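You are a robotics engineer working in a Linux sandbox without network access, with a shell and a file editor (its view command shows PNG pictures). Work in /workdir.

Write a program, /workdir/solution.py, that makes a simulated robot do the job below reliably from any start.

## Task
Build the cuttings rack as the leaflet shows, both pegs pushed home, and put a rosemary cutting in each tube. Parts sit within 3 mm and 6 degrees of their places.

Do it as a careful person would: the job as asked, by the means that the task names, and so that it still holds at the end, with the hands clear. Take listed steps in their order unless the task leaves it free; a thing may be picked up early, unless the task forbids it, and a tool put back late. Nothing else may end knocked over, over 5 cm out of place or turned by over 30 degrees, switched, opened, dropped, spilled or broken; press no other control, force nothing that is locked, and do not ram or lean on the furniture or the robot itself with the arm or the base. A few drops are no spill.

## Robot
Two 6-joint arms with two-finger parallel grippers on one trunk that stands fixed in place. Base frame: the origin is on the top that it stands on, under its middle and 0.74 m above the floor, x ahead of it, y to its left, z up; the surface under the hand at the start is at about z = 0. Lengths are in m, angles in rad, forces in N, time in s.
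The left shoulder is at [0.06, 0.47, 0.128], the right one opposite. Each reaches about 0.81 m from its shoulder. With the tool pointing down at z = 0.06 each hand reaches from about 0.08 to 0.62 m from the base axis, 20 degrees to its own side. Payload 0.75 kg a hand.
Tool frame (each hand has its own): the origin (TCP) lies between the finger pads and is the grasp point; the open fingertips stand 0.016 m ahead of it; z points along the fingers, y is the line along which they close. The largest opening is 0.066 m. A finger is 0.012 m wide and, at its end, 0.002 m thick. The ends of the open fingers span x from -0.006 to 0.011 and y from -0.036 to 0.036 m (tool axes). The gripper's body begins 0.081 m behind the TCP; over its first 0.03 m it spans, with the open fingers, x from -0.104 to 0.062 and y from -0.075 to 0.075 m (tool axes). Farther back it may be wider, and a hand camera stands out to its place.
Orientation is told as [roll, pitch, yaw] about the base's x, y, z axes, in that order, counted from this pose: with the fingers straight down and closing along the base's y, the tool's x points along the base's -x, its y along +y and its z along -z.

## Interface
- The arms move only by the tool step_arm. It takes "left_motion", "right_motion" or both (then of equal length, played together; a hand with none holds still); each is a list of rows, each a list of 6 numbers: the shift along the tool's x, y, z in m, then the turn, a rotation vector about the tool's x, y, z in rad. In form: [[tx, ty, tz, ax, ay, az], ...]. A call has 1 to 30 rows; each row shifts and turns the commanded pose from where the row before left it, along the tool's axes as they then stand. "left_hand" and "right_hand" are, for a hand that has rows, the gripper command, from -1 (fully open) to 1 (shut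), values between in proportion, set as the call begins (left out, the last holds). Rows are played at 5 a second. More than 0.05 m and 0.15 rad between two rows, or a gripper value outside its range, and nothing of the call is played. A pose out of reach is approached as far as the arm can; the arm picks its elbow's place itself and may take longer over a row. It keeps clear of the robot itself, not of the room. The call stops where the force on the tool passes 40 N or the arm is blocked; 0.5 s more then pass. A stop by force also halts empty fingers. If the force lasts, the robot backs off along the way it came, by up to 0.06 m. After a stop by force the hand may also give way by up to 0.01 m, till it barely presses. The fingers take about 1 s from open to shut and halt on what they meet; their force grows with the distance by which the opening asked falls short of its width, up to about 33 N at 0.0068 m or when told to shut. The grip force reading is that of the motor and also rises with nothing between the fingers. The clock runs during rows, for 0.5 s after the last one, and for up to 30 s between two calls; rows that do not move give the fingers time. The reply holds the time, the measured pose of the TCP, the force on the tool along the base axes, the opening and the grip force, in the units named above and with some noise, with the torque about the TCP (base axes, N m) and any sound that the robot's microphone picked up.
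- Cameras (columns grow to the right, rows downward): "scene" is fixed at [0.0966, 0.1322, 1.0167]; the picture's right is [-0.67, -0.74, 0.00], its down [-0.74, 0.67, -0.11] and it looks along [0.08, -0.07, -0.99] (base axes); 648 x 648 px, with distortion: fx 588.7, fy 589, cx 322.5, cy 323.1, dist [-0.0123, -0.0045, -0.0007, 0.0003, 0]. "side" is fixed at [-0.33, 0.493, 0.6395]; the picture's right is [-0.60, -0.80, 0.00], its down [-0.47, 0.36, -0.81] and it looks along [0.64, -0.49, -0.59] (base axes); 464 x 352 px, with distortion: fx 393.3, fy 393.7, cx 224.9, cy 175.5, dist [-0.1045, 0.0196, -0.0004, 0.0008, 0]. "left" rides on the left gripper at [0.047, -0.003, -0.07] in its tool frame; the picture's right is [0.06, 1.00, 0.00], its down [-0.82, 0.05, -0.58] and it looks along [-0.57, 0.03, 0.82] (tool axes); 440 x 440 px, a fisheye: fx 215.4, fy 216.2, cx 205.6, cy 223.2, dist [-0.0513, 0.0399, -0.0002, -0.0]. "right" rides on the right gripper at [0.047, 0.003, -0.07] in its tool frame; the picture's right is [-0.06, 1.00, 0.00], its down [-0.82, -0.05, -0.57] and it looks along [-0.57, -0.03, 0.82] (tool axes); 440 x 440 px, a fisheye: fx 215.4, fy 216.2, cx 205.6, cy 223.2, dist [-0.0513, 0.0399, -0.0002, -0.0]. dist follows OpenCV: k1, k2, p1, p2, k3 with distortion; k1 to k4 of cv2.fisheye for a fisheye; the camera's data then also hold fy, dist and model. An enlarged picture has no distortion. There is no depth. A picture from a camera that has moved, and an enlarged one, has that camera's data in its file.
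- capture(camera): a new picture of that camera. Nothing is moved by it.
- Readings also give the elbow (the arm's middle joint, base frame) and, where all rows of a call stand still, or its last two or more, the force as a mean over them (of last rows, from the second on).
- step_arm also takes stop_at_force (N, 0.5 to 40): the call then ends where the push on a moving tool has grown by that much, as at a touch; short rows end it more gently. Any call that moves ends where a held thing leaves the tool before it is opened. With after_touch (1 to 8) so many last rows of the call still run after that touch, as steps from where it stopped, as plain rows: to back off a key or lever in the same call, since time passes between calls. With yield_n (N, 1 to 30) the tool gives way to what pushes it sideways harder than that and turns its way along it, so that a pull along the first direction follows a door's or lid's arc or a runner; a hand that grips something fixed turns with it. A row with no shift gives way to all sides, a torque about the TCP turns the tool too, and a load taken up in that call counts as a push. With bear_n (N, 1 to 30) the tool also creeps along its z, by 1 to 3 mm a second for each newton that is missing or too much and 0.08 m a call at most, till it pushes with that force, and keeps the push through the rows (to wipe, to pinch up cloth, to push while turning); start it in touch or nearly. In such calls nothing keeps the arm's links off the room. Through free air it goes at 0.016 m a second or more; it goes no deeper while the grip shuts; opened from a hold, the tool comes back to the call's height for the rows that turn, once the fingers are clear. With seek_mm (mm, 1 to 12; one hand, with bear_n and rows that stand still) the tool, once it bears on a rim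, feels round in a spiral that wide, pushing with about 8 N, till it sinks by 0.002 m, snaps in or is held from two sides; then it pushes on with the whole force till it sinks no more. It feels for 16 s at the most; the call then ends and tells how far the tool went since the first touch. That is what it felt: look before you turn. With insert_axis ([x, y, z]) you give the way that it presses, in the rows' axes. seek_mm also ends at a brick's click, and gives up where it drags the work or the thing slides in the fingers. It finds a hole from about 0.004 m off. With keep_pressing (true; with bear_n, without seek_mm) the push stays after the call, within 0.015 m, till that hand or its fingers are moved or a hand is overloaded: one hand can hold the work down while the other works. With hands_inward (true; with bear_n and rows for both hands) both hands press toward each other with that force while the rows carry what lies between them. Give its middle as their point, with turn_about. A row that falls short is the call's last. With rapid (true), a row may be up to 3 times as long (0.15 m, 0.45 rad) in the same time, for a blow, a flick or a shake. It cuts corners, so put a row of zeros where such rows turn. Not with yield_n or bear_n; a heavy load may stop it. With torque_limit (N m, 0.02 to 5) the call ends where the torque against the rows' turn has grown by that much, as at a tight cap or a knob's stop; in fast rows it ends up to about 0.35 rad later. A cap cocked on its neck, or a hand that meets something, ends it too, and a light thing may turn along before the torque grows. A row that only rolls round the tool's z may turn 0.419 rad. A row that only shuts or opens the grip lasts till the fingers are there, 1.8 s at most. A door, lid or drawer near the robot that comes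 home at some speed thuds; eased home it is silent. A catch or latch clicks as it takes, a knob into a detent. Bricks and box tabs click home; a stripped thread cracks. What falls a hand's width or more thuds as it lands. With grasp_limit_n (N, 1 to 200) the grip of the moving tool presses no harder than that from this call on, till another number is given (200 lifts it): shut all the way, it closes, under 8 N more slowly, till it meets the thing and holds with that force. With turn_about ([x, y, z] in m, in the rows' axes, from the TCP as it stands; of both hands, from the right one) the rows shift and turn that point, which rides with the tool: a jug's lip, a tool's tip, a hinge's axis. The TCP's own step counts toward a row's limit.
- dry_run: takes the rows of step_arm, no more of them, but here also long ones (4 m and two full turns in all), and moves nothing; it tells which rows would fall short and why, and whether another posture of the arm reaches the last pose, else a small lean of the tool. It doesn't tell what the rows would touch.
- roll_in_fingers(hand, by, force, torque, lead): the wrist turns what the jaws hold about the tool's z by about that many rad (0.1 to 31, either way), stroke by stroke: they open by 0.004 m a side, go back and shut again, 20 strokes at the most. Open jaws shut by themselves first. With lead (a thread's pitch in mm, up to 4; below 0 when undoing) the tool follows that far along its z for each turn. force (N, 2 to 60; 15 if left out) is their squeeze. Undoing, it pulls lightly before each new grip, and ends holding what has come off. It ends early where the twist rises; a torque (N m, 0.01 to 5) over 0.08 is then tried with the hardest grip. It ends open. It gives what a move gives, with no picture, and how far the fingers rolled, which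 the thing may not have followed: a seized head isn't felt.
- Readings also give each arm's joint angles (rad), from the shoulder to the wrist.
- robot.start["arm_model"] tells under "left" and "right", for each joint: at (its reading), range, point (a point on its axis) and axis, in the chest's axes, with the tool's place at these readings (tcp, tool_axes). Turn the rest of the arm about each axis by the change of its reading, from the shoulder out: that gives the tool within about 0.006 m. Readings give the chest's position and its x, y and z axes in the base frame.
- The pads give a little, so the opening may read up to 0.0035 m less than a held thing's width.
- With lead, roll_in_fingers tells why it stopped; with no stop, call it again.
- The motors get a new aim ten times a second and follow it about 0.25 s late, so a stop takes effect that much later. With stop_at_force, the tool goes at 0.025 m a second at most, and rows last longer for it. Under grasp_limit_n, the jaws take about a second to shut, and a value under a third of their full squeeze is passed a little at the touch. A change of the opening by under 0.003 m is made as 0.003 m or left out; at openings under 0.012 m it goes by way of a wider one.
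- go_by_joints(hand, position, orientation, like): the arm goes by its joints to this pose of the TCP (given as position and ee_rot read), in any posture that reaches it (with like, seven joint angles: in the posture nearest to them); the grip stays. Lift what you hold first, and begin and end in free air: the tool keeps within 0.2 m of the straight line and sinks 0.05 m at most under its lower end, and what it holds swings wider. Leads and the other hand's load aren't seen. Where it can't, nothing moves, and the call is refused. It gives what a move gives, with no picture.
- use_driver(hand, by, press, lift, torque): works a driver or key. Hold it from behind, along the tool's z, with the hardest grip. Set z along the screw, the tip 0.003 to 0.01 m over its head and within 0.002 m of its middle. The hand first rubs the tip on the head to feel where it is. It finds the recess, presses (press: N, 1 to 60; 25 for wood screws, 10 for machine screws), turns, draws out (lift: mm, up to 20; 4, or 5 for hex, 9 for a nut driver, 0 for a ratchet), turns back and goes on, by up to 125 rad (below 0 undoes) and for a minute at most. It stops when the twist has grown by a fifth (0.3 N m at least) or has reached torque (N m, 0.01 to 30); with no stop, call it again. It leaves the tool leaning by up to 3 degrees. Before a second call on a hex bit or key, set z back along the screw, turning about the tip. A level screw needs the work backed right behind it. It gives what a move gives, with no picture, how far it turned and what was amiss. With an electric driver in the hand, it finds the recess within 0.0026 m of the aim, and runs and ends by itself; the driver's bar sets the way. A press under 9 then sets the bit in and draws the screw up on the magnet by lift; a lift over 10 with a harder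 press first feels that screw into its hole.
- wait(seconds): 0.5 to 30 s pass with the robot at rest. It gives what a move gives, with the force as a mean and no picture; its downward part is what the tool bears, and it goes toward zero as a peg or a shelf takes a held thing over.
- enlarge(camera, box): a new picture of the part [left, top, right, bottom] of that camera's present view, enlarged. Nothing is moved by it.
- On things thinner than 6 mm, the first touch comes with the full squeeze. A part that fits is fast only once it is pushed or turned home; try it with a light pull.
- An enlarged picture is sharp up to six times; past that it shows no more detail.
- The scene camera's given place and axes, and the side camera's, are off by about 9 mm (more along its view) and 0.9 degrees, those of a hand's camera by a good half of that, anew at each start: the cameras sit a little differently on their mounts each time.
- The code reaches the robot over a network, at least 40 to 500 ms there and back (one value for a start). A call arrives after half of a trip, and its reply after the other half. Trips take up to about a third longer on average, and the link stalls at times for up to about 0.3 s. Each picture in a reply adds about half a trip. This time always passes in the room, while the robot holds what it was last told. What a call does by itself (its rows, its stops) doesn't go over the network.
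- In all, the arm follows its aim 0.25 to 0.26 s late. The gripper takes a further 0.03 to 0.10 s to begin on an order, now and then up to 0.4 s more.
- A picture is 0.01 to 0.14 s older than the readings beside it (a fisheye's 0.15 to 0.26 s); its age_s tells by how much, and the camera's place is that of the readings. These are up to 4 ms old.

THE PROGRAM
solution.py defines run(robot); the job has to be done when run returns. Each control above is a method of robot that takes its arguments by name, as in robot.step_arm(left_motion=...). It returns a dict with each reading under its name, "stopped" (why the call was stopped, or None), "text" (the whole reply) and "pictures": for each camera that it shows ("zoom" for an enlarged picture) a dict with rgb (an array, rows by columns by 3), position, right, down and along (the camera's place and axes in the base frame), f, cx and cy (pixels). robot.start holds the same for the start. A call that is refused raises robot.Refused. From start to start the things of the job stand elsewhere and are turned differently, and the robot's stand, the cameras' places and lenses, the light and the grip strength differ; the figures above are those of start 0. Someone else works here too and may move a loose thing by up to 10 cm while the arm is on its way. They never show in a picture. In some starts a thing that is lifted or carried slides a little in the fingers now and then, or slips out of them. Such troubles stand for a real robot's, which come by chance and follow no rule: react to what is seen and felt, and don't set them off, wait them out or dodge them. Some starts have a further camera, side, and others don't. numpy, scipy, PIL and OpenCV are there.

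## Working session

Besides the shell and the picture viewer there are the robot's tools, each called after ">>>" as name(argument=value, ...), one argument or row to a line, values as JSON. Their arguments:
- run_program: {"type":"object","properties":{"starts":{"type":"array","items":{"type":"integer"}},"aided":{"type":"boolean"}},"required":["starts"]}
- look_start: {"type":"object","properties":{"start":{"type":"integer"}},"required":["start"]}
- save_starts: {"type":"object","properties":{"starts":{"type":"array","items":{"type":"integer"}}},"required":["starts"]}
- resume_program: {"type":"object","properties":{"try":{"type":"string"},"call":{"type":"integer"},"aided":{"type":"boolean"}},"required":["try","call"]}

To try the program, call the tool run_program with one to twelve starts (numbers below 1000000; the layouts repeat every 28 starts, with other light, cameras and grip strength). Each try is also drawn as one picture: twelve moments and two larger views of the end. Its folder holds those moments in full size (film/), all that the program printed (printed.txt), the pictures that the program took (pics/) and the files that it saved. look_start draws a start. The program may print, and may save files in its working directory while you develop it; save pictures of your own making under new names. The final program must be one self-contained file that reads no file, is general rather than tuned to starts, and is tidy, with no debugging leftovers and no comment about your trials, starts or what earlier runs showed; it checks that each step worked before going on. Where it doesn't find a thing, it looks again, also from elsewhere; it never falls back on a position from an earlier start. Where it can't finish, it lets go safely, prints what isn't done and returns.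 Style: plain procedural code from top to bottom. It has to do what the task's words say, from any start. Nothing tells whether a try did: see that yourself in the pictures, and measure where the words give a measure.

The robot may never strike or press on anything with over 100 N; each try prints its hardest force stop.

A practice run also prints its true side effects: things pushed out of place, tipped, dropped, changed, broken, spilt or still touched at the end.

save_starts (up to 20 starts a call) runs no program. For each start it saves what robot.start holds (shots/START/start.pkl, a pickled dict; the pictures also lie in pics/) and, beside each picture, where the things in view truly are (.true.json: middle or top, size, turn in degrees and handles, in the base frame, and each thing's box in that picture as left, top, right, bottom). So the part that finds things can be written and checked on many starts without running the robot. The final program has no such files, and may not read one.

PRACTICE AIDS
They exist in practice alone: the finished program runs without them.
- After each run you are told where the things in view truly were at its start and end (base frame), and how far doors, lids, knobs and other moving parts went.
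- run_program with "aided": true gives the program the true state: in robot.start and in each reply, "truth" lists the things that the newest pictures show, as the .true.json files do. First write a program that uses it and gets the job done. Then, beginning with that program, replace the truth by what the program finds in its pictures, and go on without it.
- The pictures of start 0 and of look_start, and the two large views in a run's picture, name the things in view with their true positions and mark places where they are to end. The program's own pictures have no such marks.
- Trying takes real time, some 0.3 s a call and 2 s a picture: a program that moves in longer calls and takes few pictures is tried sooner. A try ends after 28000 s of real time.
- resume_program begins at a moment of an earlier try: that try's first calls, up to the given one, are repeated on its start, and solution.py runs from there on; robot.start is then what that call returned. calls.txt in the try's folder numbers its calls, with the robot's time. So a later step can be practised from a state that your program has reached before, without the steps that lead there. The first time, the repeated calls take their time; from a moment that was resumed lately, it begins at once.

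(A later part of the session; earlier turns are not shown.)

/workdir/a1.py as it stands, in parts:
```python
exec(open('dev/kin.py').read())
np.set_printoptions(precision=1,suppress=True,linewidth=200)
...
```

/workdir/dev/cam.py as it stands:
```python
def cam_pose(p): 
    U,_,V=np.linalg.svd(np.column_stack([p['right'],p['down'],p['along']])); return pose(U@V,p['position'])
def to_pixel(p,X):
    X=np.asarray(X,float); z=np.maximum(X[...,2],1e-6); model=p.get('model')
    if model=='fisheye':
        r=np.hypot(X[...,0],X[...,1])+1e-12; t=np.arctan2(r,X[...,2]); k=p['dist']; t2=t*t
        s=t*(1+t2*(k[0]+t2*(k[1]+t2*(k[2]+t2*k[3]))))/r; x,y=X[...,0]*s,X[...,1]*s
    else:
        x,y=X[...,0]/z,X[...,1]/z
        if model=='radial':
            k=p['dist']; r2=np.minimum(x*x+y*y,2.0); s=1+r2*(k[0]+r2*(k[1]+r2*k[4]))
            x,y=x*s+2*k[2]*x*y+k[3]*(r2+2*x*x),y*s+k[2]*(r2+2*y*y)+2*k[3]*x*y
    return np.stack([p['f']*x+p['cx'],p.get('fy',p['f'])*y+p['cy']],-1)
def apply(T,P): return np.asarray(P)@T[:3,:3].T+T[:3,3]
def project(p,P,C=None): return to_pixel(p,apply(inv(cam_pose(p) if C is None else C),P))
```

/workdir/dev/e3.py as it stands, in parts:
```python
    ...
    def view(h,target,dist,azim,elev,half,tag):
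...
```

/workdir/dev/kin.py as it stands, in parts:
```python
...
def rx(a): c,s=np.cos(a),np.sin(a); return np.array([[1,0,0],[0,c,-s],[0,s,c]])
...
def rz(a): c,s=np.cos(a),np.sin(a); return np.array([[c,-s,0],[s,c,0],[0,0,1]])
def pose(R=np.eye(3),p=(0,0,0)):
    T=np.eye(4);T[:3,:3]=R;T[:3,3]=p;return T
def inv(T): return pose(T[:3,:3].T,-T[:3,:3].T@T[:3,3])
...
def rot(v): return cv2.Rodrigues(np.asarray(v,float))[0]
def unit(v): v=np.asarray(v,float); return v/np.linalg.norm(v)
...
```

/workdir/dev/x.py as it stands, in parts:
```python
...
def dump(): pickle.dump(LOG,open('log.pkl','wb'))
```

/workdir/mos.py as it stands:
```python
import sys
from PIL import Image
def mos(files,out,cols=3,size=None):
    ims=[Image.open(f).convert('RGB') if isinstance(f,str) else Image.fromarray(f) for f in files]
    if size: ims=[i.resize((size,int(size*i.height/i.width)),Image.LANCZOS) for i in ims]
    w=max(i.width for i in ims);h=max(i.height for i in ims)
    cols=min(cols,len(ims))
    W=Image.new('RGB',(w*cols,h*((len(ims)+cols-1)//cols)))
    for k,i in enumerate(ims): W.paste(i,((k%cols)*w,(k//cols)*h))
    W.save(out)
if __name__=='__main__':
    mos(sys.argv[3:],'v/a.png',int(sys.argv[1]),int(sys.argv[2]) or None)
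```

View /workdir/v/a.png

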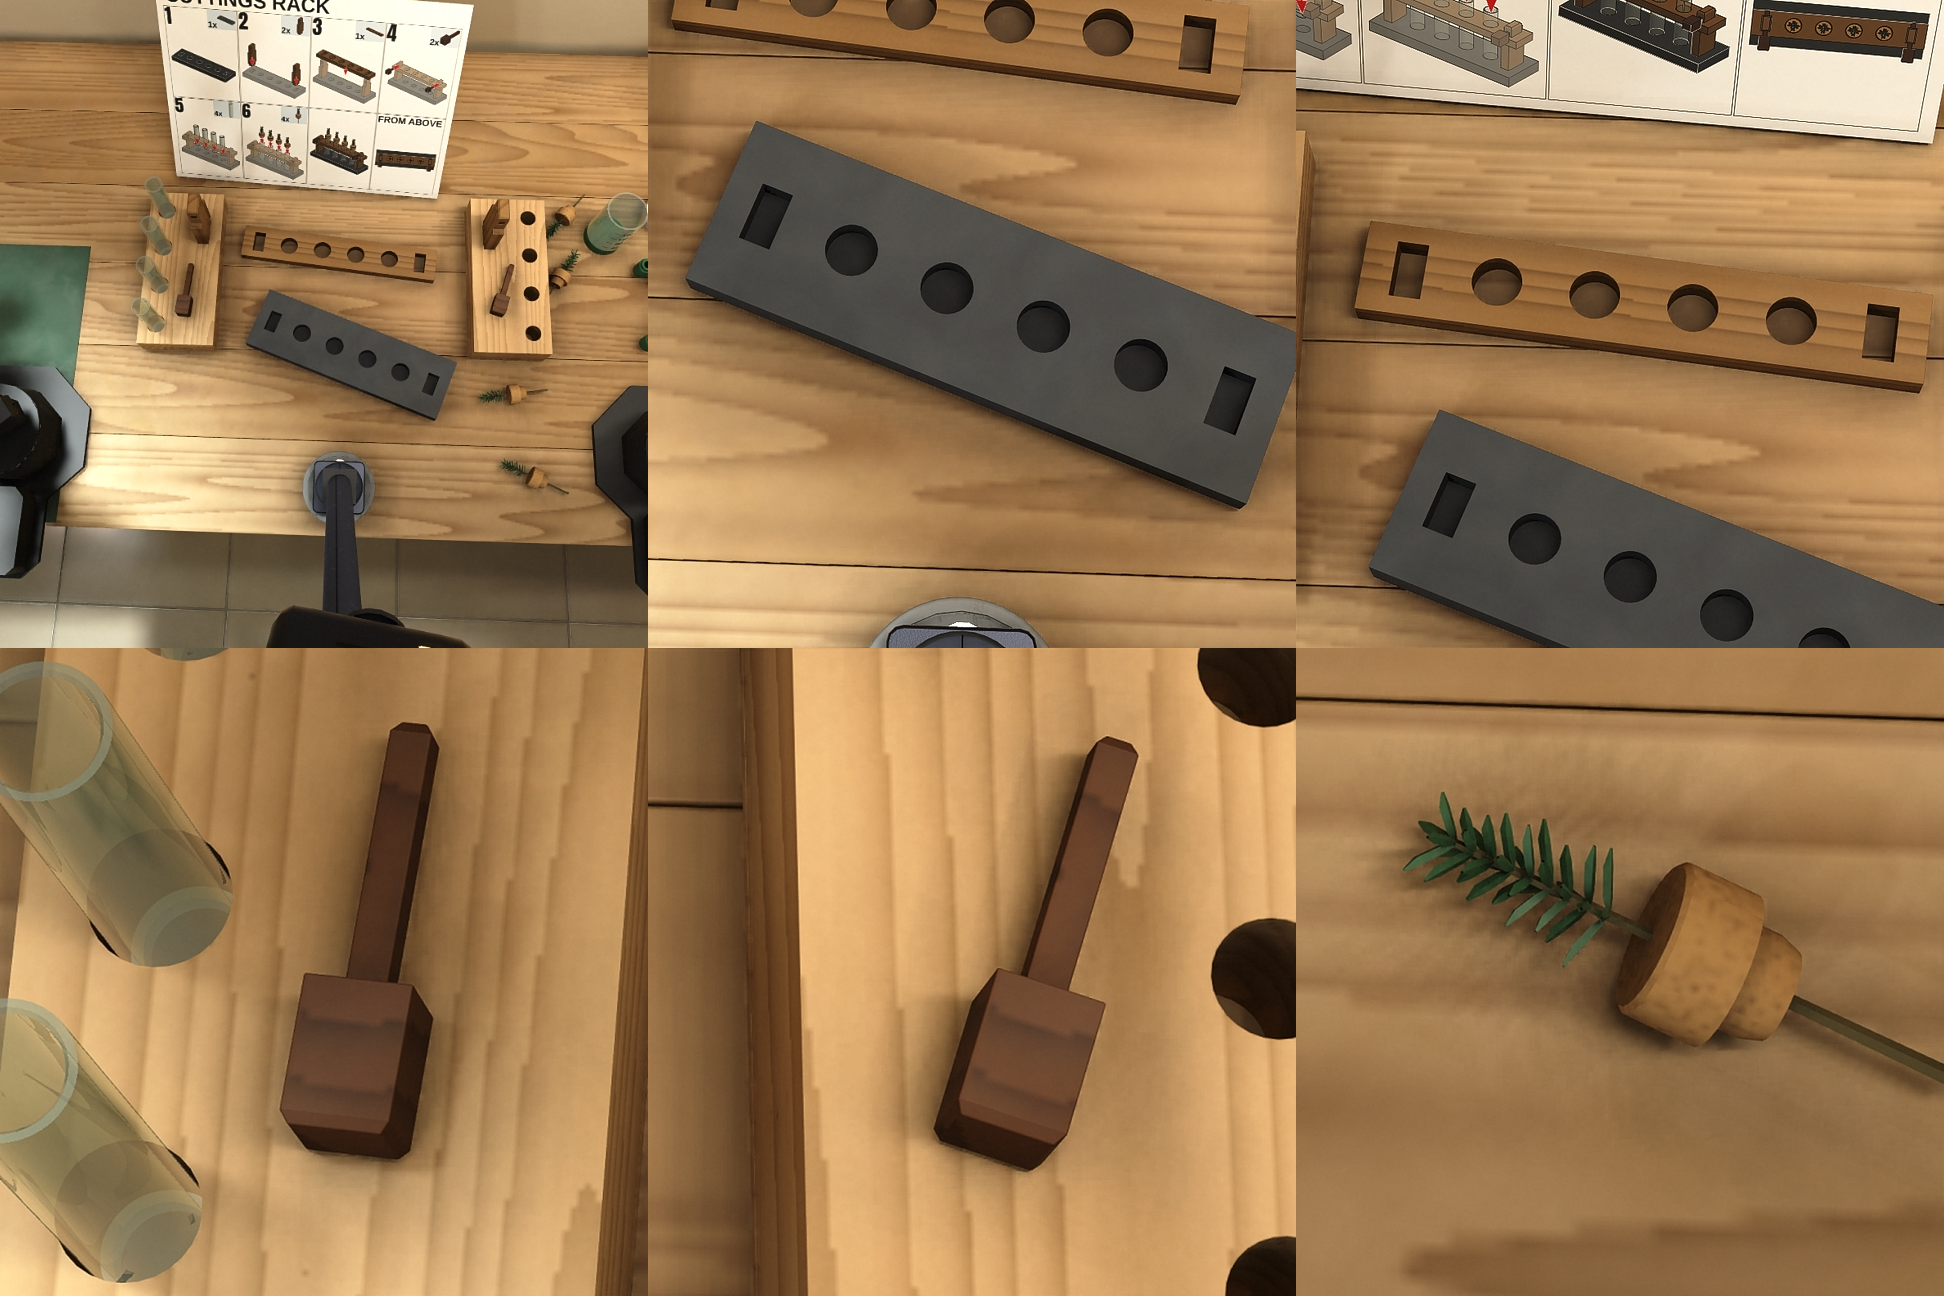

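View /workdir/v/b.png

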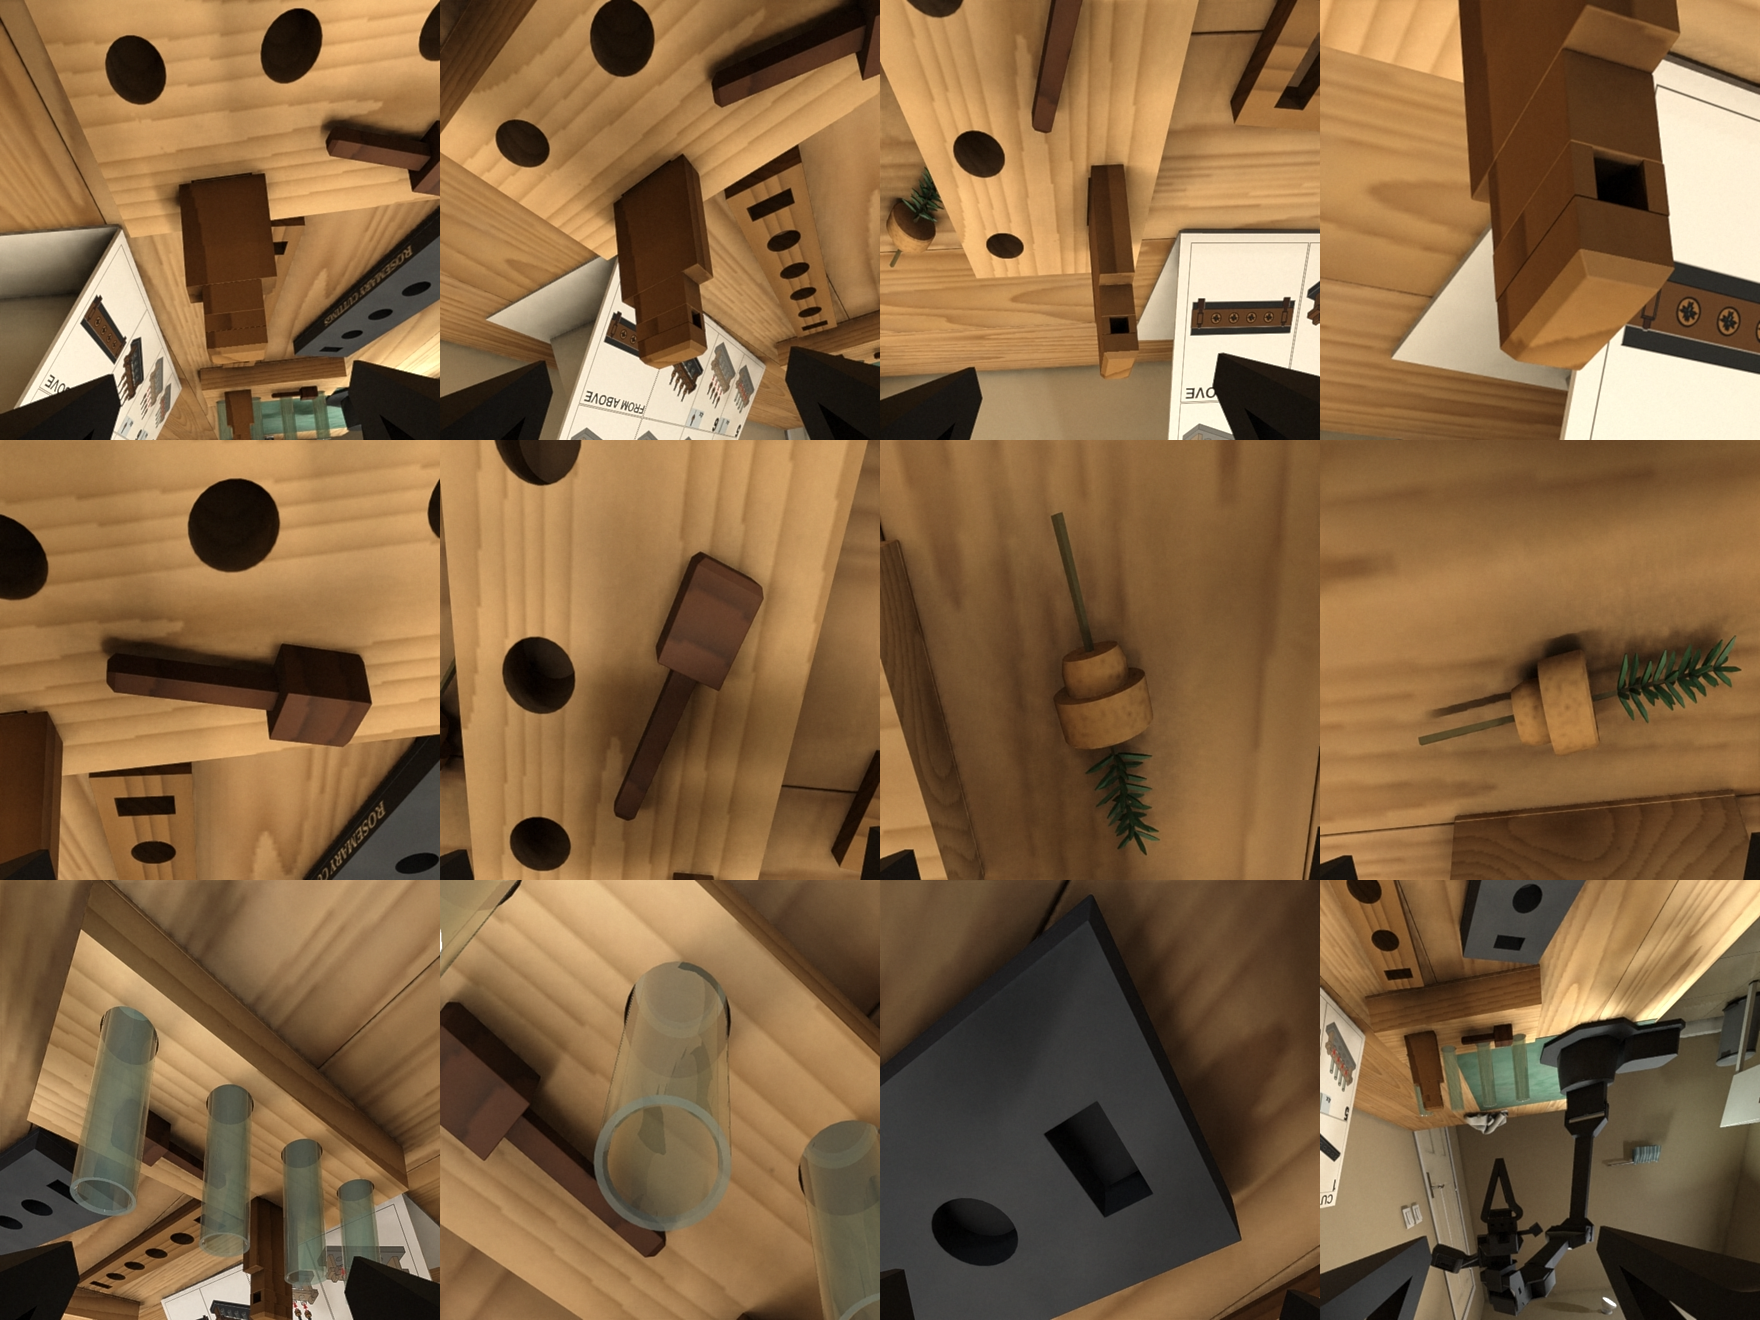

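View /workdir/v/c.png

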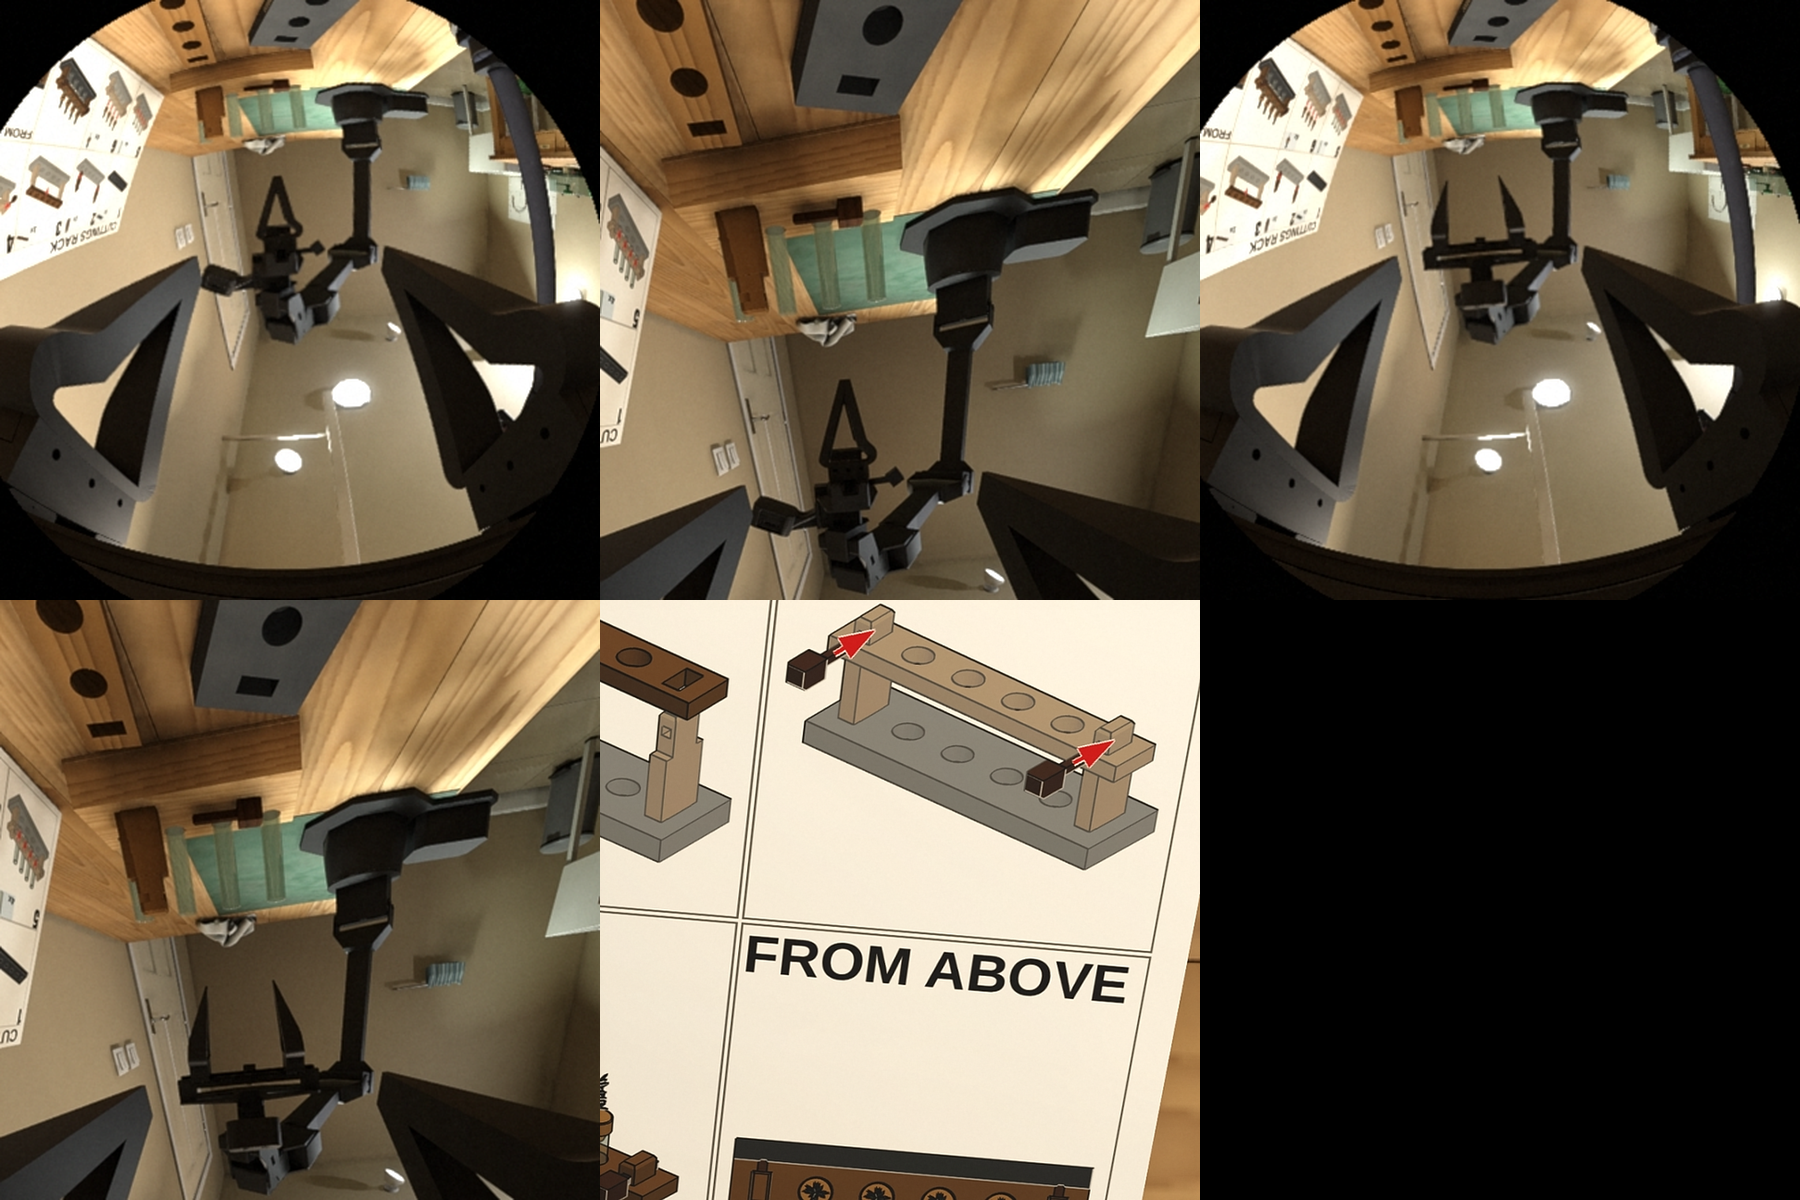

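```bash
cd /workdir; cat > a2.py <<'E'
exec(open('dev/kin.py').read()); exec(open('dev/cam.py').read())
from mos import mos
np.set_printoptions(precision=4,suppress=True,linewidth=200)
L=pickle.load(open('runs/007_start13/log.pkl','rb'))
P=[e for e in L if e['kind']=='pic']
def ortho(p,T,x0,x1,y0,y1,res,C=None):
    X,Y=np.meshgrid(np.arange(x0,x1,res),np.arange(y1,y0,-res))
    u=project(p,apply(T,np.stack([X,Y,0*X],-1)),C).astype(np.float32)
    im=cv2.remap(p['rgb'],u[...,0],u[...,1],cv2.INTER_CUBIC)
    for x in np.arange(np.ceil(x0*100),x1*100):
        c=int(round((x/100-x0)/res)); im[:8,c-1:c]=255; 
        if x%2==0: cv2.putText(im,str(int(x*10)),(c-10,22),0,0.4,(255,255,255))
    for y in np.arange(np.ceil(y0*100),y1*100):
        c=int(round((y1-y/100)/res)); im[c-1:c,:8]=255
        if y%2==0: cv2.putText(im,str(int(y*10)),(10,c+4),0,0.4,(255,255,255))
    return im
if __name__=='__main__':
    a=ortho(P[11]['pic'],pose(rz(-np.pi/2),[0.316,0.245,0.04]),-.09,.09,-.15,.15,0.0004)
    b=ortho(P[12]['pic'],pose(rz(-np.pi/2),[0.316,-0.245,0.05]),-.09,.09,-.15,.15,0.0004)
    c=ortho(P[1]['pic'],pose(rz(np.radians(70)),[0.196,-0.013,0.024]),-.18,.18,-.07,.07,0.0004)
    d=ortho(P[2]['pic'],pose(rz(np.radians(-96)),[0.355,0.009,0.016]),-.18,.18,-.07,.07,0.0004)
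    W=np.zeros((750,1810,3),np.uint8)
    W[:a.shape[0],:a.shape[1]]=a[:750];W[:b.shape[0],450:450+b.shape[1]]=b[:750];W[:c.shape[0],905:905+c.shape[1]]=c;W[360:360+d.shape[0],905:905+d.shape[1]]=d
    mos([W],'v/a.png')
E
python3 a2.py
```

```text
(no output)
```

View /workdir/v/a.png

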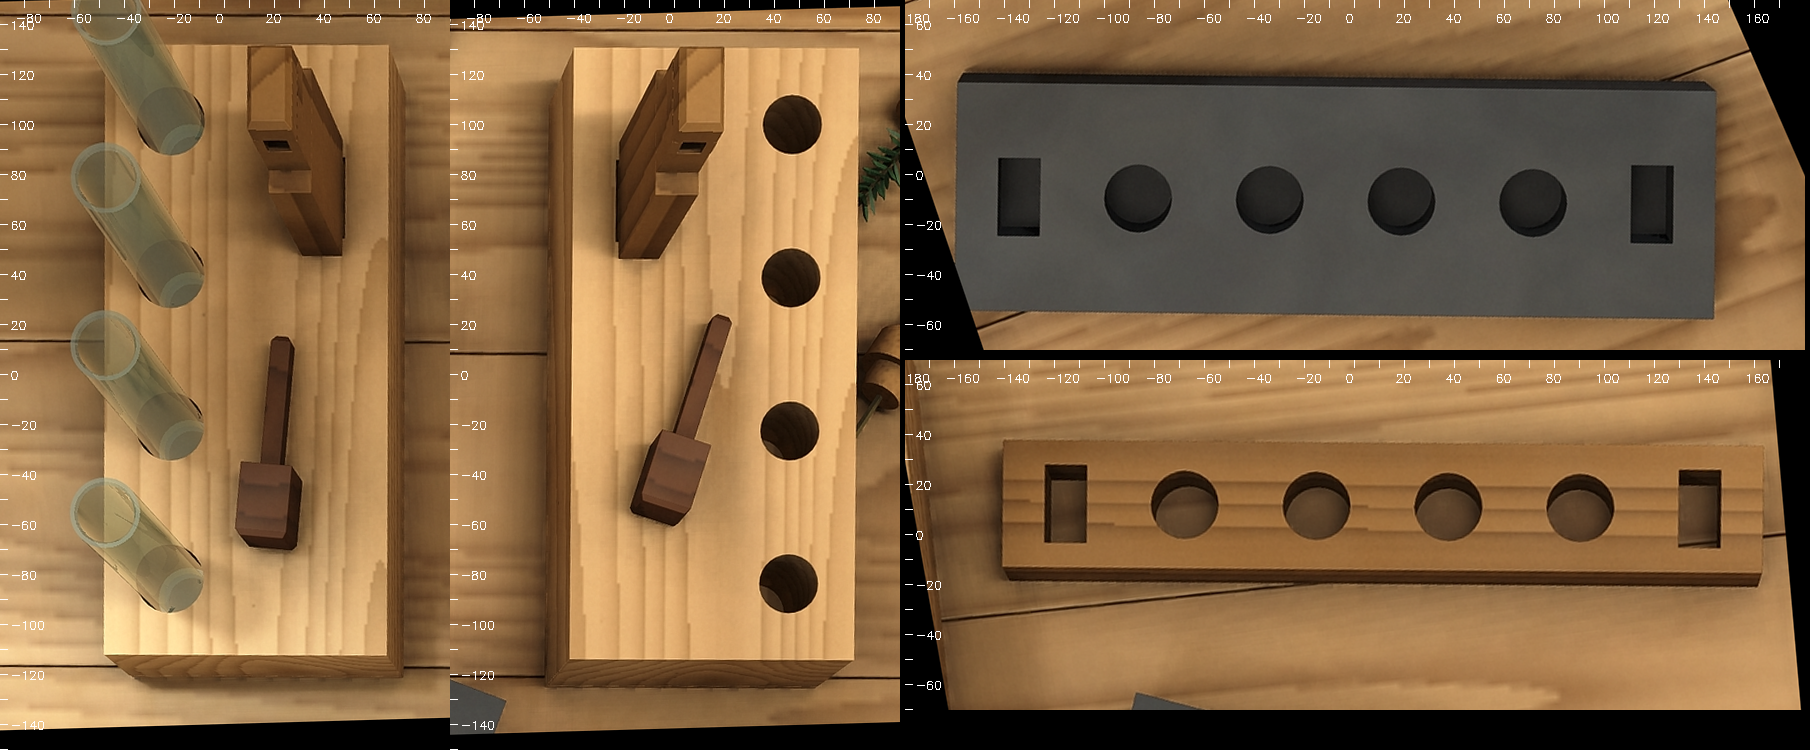

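```bash
cd /workdir; cat > dev/shape.py <<'E'
from scipy.spatial import ConvexHull
MM=0.001
def loft(sections, at=(0,0,0), turn=np.eye(3)):
    """Sections are (z, radius) or (z, half x, half y) in mm; gives one outline of corners each."""
    out=[]
    for z,*size in sections:
        if len(size)==1:
            a=np.linspace(0,2*np.pi,32,endpoint=False); xy=size[0]*np.column_stack([np.cos(a),np.sin(a)])
        else: xy=np.array([[1,1],[-1,1],[-1,-1],[1,-1]])*size
        out.append((np.column_stack([xy,np.full(len(xy),z)])@turn.T+at)*MM)
    return out
def hulls(lofts):
    out=[]
    for rings in lofts:
        for a,b in zip(rings,rings[1:]):
            if np.linalg.norm(a.mean(0)-b.mean(0))>1e-6:
                out.append(np.unique(ConvexHull(np.vstack([a,b])).equations.round(7),axis=0))
    return out
def depth(planes,P): return (P@planes[:,:3].T+planes[:,3]).max(-1)
def distance(shape,P):
    return np.min([depth(s,P) for s in shape['solids']],0)
def make_shape(solids,holes=(),step=0.003):
    shape=dict(solids=hulls(solids),holes=hulls(holes),flanks=[])
    P,D,tag=[],[],[]
    for li,rings in enumerate(list(solids)+list(holes)):
        lines=[(r[i-1],r[i]) for r in rings for i in range(len(r))]
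        for a,b in zip(rings,rings[1:]):
            if len(a)==4: lines+=list(zip(a,b))
            elif li<len(solids) and b[0,2]-a[0,2]>0.002: shape['flanks'].append((a[0,0],a[0,2],b[0,0],b[0,2]))
        for k,(a,b) in enumerate(lines):
            length=np.linalg.norm(b-a)
            if length<0.0045 and len(rings[0])==4: continue
            n=max(1,round(length/(step*max(1,length/0.06)**0.5)))
            for t in (np.arange(n)+0.5)/n: P.append(a+t*(b-a)); D.append((b-a)/length); tag.append(li*1000+k)
    P,D=np.array(P),np.array(D)
    u=np.cross(D,[0.31,0.57,0.76]); u/=np.linalg.norm(u,axis=1,keepdims=True); a=np.linspace(0,2*np.pi,36,endpoint=False)
    around=P[:,None]+0.0004*(u[:,None]*np.cos(a)[:,None]+np.cross(D,u)[:,None]*np.sin(a)[:,None])
    inside=distance(shape,around)<0
    for h in shape['holes']: inside&=depth(h,around)>0
    n=inside.sum(1); real=(n>2)&(n<34)&(np.abs(n-18)>=3)
    corners=np.vstack([r for rings in solids for r in rings])
    shape.update(points=P[real],ways=D[real],tag=np.array(tag)[real],low=corners.min(0),high=corners.max(0),corners=corners)
    return shape
def plate(hx,hy,top,holes): return make_shape([loft([(0,hx,hy),(top,hx,hy)])],holes)
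def pit(x,y,z0,z1,*size): return loft([(z0,*size),(z1,*size),(z1+1,*size)],(x,y,0))
SLOTS=(-125,125); SOCKETS=(-78,-26,26,78)
SHAPES={
 'base':plate(150,45,24,[pit(x,0,8,24,8.4,15.4) for x in SLOTS]+[pit(x,0,14,24,13.2) for x in SOCKETS]),
 'rail':plate(150,25,16,[pit(x,0,0,16,8.4,15.4) for x in SLOTS]+[pit(x,0,0,16,13.2) for x in SOCKETS]),
 'left holder':plate(56,120,40,[pit(-31,y,4,40,13.2) for y in (-90,-30,30,90)]),
 'right holder':plate(56,120,50,[pit(31,y,4,50,11.5) for y in (-90,-30,30,90)]),
 'upright':make_shape([loft([(0,5.5,12.5),(2.5,8,15),(16,8,15),(16,8,23),(76,8,23),(76,8,15),(110.5,8,15),(113,5.5,12.5)])],[loft([(-16,4.4,4.4),(-15,4.4,4.4),(15,4.4,4.4),(16,4.4,4.4)],(0,0,96.5),rx(np.pi/2))],0.002),
 'peg':make_shape([loft([(0,8.5,8.5),(1.5,10,10),(25,10,10),(25,4,4),(78.5,4,4),(80,2.5,2.5)])],step=0.0015),
 'tube':make_shape([loft([(0,10),(2.5,12.5),(125,12.5)])],[loft([(3,10.5),(125,10.5),(126,10.5)])]),
 'cutting':make_shape([loft([(-10,8),(-7,10),(0,10),(0,14.5),(14,14.5)]),loft([(-45,1.2),(-10,1.2)])],step=0.002),
}
def span(planes,P,way):
    rate=way@planes[:,:3].T; t=-(P@planes[:,:3].T+planes[:,3])/np.where(np.abs(rate)<1e-9,1e-9,rate)
    return np.where(rate<=-1e-9,t,-9).max(1),np.where(rate>-1e-9,t,9).min(1)
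def hidden(shape,P,eye):
    way=eye-P; far=np.linalg.norm(way,axis=1); way=way/far[:,None]; out=np.zeros(len(P),bool)
    mid=(shape['low']+shape['high'])/2
    near=np.linalg.norm(np.cross(mid-P,way),axis=1)<np.linalg.norm(shape['high']-mid)
    if not near.any(): return out
    P,way,far=P[near],way[near],far[near]
    gaps=[span(h,P,way) for h in shape['holes']]
    for s in shape['solids']:
        a,b=span(s,P,way); a,b=np.maximum(a,0),np.minimum(b,far); length=b-a
        for c,d in gaps: length=length-np.maximum(0,np.minimum(b,d)-np.maximum(a,c))
        out[near]|=length>0.0004
    return out
def outline(shape,eye):
    P,D,tag=[shape['points']],[shape['ways']],[shape['tag']]
    for k,(r0,z0,r1,z1) in enumerate(shape['flanks']):
        reach=np.hypot(*eye[:2]); r=r0+(r1-r0)*(eye[2]-z0)/(z1-z0)
        if abs(r)<reach:
            for s in (1,-1):
                a=np.arctan2(eye[1],eye[0])+s*np.arccos(r/reach); out=np.array([np.cos(a),np.sin(a),0])
                p,q=out*r0+[0,0,z0],out*r1+[0,0,z1]; n=max(2,round((z1-z0)/0.002)); t=(np.arange(n)[:,None]+0.5)/n
                P.append(p+t*(q-p)); D.append(np.tile(unit(q-p),(n,1))); tag.append(np.full(n,9000+k))
    return np.vstack(P),np.vstack(D),np.concatenate(tag)
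E
cat > dev/fit.py <<'E'
def tone(pic):
    if 'tone' not in pic:
        v=np.sqrt(pic['rgb'].astype(np.float32)+6); v*=10/np.percentile(v,75)
        grey=v.mean(2,keepdims=True)
        pic['tone']=cv2.GaussianBlur(grey,(0,0),0.6)[...,None]+2.5*cv2.GaussianBlur(v-grey,(0,0),1.0)
    return pic['tone']
def edge_maps(pic,blur):
    """For eight directions, how much of an edge across that direction lies within about blur pixels."""
    maps=pic.setdefault('maps',{})
    if 0 not in maps:
        gx,gy=(cv2.Sobel(tone(pic),cv2.CV_32F,*d,scale=0.125) for d in ((1,0),(0,1)))
        xx,xy,yy=((a*b).mean(2) for a,b in ((gx,gx),(gx,gy),(gy,gy))); maps[0]=[]
        for a in np.arange(8)*np.pi/8:
            c,s=np.float32(np.cos(a)),np.float32(np.sin(a)); across=np.maximum(xx*c*c+2*xy*c*s+yy*s*s,0)
            m=np.maximum(np.sqrt(across)-1.7*np.sqrt(np.maximum(xx+yy-across,0)),0); maps[0].append(m*m/(m*m+0.04))
    if blur not in maps:
        disc=cv2.getStructuringElement(cv2.MORPH_ELLIPSE,(2*(blur//2)+1,)*2)
        maps[blur]=np.array([cv2.GaussianBlur(cv2.dilate(m,disc),(0,0),blur*0.6) for m in maps[0]])
    return maps[blur]
def in_picture(pic,u,margin=4):
    h,w=pic['rgb'].shape[:2]; ok=(u[...,0]>margin)&(u[...,0]<w-1-margin)&(u[...,1]>margin)&(u[...,1]<h-1-margin)
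    if pic.get('model')=='fisheye': ok&=np.hypot(u[...,0]-pic['cx'],u[...,1]-pic['cy'])<225
    return ok
def visible_edges(pic,C,shape,T,others):
    """Edge points and their directions (in the shape's frame) that the camera at C sees."""
    P,D,tag=outline(shape,apply(inv(T),C[:3,3])); X=apply(inv(C)@T,P)
    ok=(X[:,2]>0.01)&in_picture(pic,to_pixel(pic,X)); P,D,tag=P[ok],D[ok],tag[ok]
    for other,O in [(shape,T)]+list(others):
        ok=~hidden(other,apply(inv(O)@T,P),apply(inv(O),C[:3,3])); P,D,tag=P[ok],D[ok],tag[ok]
    return P,D,tag
def linearise(views,place,x):
    """Pixels, normals and pixel Jacobians of all visible edge points; place(x) gives (camera, part) poses by view."""
    now=place(x); moved=[place(x+0.01*e) for e in np.eye(len(x))]; out=[]
    for k,(pic,shape,others) in enumerate(views):
        C,T=now[k]; P,D,tag=visible_edges(pic,C,shape,T,others(x) if callable(others) else others); M=inv(C)@T
        u=to_pixel(pic,apply(M,P)); t=to_pixel(pic,apply(M,P+1e-4*D))-u; size=np.linalg.norm(t,axis=1)
        ok=size>0.25*1e-4*pic['f']/np.linalg.norm(apply(M,P),axis=1); P,u,t=P[ok],u[ok],t[ok]/size[ok,None]
        J=np.stack([(to_pixel(pic,apply(inv(m[k][0])@m[k][1],P))-u)/0.01 for m in moved],-1)
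        out.append(dict(pic=pic,u=u,normal=t[:,::-1]*[1,-1],J=J,P=P,tag=tag[ok],M=M))
    return out
def search(views,place,x,spread=1.0,count=1500):
    """Coarse search: a shrinking cloud of guesses is scored against blurred edge maps."""
    rng=np.random.default_rng(0); seen=[]
    parts=linearise(views,place,x); total=sum(len(v['u']) for v in parts)
    if total<15: return x
    for v in parts:
        keep=rng.random(len(v['u']))<350/total; n=v['normal'][keep]
        seen.append((v['pic'],v['u'][keep],v['J'][keep],np.round(np.arctan2(n[:,1],n[:,0])*8/np.pi).astype(int)%8))
    J=np.vstack([s[2] for s in seen]); reach=spread*np.sqrt((J**2).sum((1,2)).mean())
    values,axes=np.linalg.eigh(np.einsum('nij,nik->jk',J,J)/len(J)); gain=np.sqrt(np.maximum(values,1e-9))
    cloud=rng.normal(size=(3*count,len(x)))*spread; cloud[0]=0
    for blur in [b for b in (8,5,5,3,3,2,2,1,1) if b<=max(1,reach/2.5)]:
        score=-0.002*((cloud+x)**2).sum(1)
        for pic,u,Ju,way in seen:
            maps=edge_maps(pic,blur); q=u+(cloud@Ju.reshape(-1,len(x)).T).reshape(len(cloud),-1,2)+0.5
            col,line_=(np.clip(q[...,i],0,maps.shape[2-i]-1).astype(int) for i in (0,1))
            score+=maps[way,line_,col].sum(1)/len(J)
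        best=cloud[np.argsort(-score)[:count//30]]
        jitter=(rng.normal(size=(count,len(x)))*np.minimum(0.7*blur/gain,0.5*spread))@axes.T
        cloud=np.vstack([best,best[rng.integers(len(best),size=count)]+jitter*rng.uniform(0.3,1.2,(count,1))])
    return x+best[0]
def edge_offsets(v,window):
    """Along each normal: the offset of the likeliest edge within the window, and its strength."""
    s=np.arange(-np.ceil(2*window)-1.5,np.ceil(2*window)+2,0.5); n=v['normal']; profile=0
    for side in (-1.5,0,1.5):
        q=(v['u'][:,None]+s[:,None]*n[:,None]+side*(n[:,::-1]*[1,-1])[:,None]).astype(np.float32)
        profile=profile+cv2.remap(tone(v['pic']),q[...,0],q[...,1],cv2.INTER_LINEAR,borderMode=cv2.BORDER_REPLICATE)/3
    g=np.sqrt(((profile[:,2:]-profile[:,:-2])**2).mean(2)); s=s[2:-2]
    a,b,c=g[:,:-2],g[:,1:-1],g[:,2:]
    rank=((b>=a)&(b>c))*b/(b+0.4)*np.exp(-0.5*(s/window)**2); k=rank.argmax(1); i=np.arange(len(k))
    a,b,c=a[i,k],b[i,k],c[i,k]
    return s[k]+0.25*(a-c)/np.minimum(a-2*b+c,-1e-6),np.where(rank[i,k]>0,b,0)
def polish(views,place,x,windows=(3,2,1.5,1.2,1.0)):
    """Robust least squares on edge offsets; x is in units of its prior spread. Gives x, information, support by view."""
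    for window in windows:
        parts=linearise(views,place,x); A,r,w=[np.zeros((0,len(x)))],[[]],[[]]
        for v in parts:
            if len(v['u']):
                v['off'],v['strength']=edge_offsets(v,window); s2=v['strength']**2
                A.append(np.einsum('ni,nij->nj',v['normal'],v['J'])); r.append(v['off']); w.append(s2/(s2+0.03))
        A,r,w=np.vstack(A),np.concatenate(r),np.concatenate(w); step=np.zeros(len(x))
        for _ in range(4):
            weight=w/(1+((r-A@step)/(0.6*window))**2)**2/1.5**2
            info=(A.T*weight)@A; step=np.linalg.solve(info+np.eye(len(x)),A.T@(weight*r)-x)
        x=x+step
    support=[(int(((np.abs(v['off'])<1.0)&(v['strength']>0.12)).sum()) if len(v['u']) else 0,len(v['u'])) for v in parts]
    return x,info,support
def nudge(T,d): return pose(rot(d[3:])@T[:3,:3],T[:3,3]+d[:3])
E
cat > dev/dbg.py <<'E'
def draw(views,place,x,scale=1):
    ims={}
    for v in linearise(views,place,x):
        pic=v['pic']
        if id(pic) not in ims: ims[id(pic)]=cv2.resize(np.ascontiguousarray(pic['rgb']),None,fx=scale,fy=scale,interpolation=cv2.INTER_CUBIC)
        if not len(v['u']): continue
        off,st=edge_offsets(v,1.0)
        for u,o,s in zip(v['u'],off,st):
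            cv2.circle(ims[id(pic)],tuple(int(round(((c+0.5)*scale-0.5)*16)) for c in u),12,(0,255,0) if abs(o)<1 and s>0.12 else (255,0,255),-1,cv2.LINE_AA,4)
    return list(ims.values())
E
cat > a3.py <<'E'
for f in 'kin cam shape fit dbg'.split(): exec(open(f'dev/{f}.py').read())
from mos import mos
import time
np.set_printoptions(precision=4,suppress=True,linewidth=200)
L=pickle.load(open('runs/007_start13/log.pkl','rb'))
last=None;P=[]
for e in L:
    if e['kind']=='pic': e['r']=last; P.append(e)
    else: last=e['r']
d=np.radians
W={'base':pose(rz(d(70)),[0.196,-0.013,0]),'rail':pose(rz(d(-96)),[0.355,0.009,0]),'left holder':pose(rz(d(-90)),[0.316,0.244,0]),'right holder':pose(rz(d(-90)),[0.316,-0.244,0])}
OCC=[(SHAPES['upright'],pose(rz(d(-90)),[0.376,0.215,0.024])),(SHAPES['upright'],pose(rz(d(-90)),[0.376,-0.215,0.034]))]+[(SHAPES['tube'],pose(p=[x,0.275,0.004])) for x in (.226,.286,.346,.406)]
if __name__=='__main__':
    pics=[P[i]['pic'] for i in (1,2,11,12)]; names=list(W); C0=cam_pose(pics[0])
    views=[(p,SHAPES[n],OCC) for p,n in zip(pics,names)]
    def place(x):
        C=nudge(C0,x[:6]*([0.01]*3+[0.015]*3))
        return [(C,nudge(W[n],np.array([x[6+3*i]*0.001,x[7+3*i]*0.001,0,0,0,x[8+3*i]*0.005]))) for i,n in enumerate(names)]
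    t=time.time(); x=search(views,place,np.zeros(18)); print(time.time()-t,x)
    x,info,sup=polish(views,place,x,(4,3,3,2,2,1.5,1,1)); print(time.time()-t,x,sup)
    mos(draw(views,place,x,1.4),'v/a.png',2)
    pickle.dump((place(x)[0][0],{n:T for n,(C,T) in zip(names,place(x))}),open('w13.pkl','wb'))
E
python3 a3.py
```

```text
0.8886783123016357 [-0.1444  0.0698 -1.4378  0.5456  0.1545  0.5325  0.0826  0.4504 -1.0954  0.6781  0.3046  0.1154 -0.1179  0.7256 -0.7037  0.8139 -0.0529 -0.2175]
1.0556848049163818 [ 0.7478  0.3975 -0.9808  0.3325  0.7857  0.4383 -0.4664  0.0218 -1.0166  0.3277 -0.1619 -0.5724 -0.4005  1.115   0.2446  0.4645 -1.0147  0.3084] [(445, 471), (458, 464), (226, 262), (314, 396)]
```

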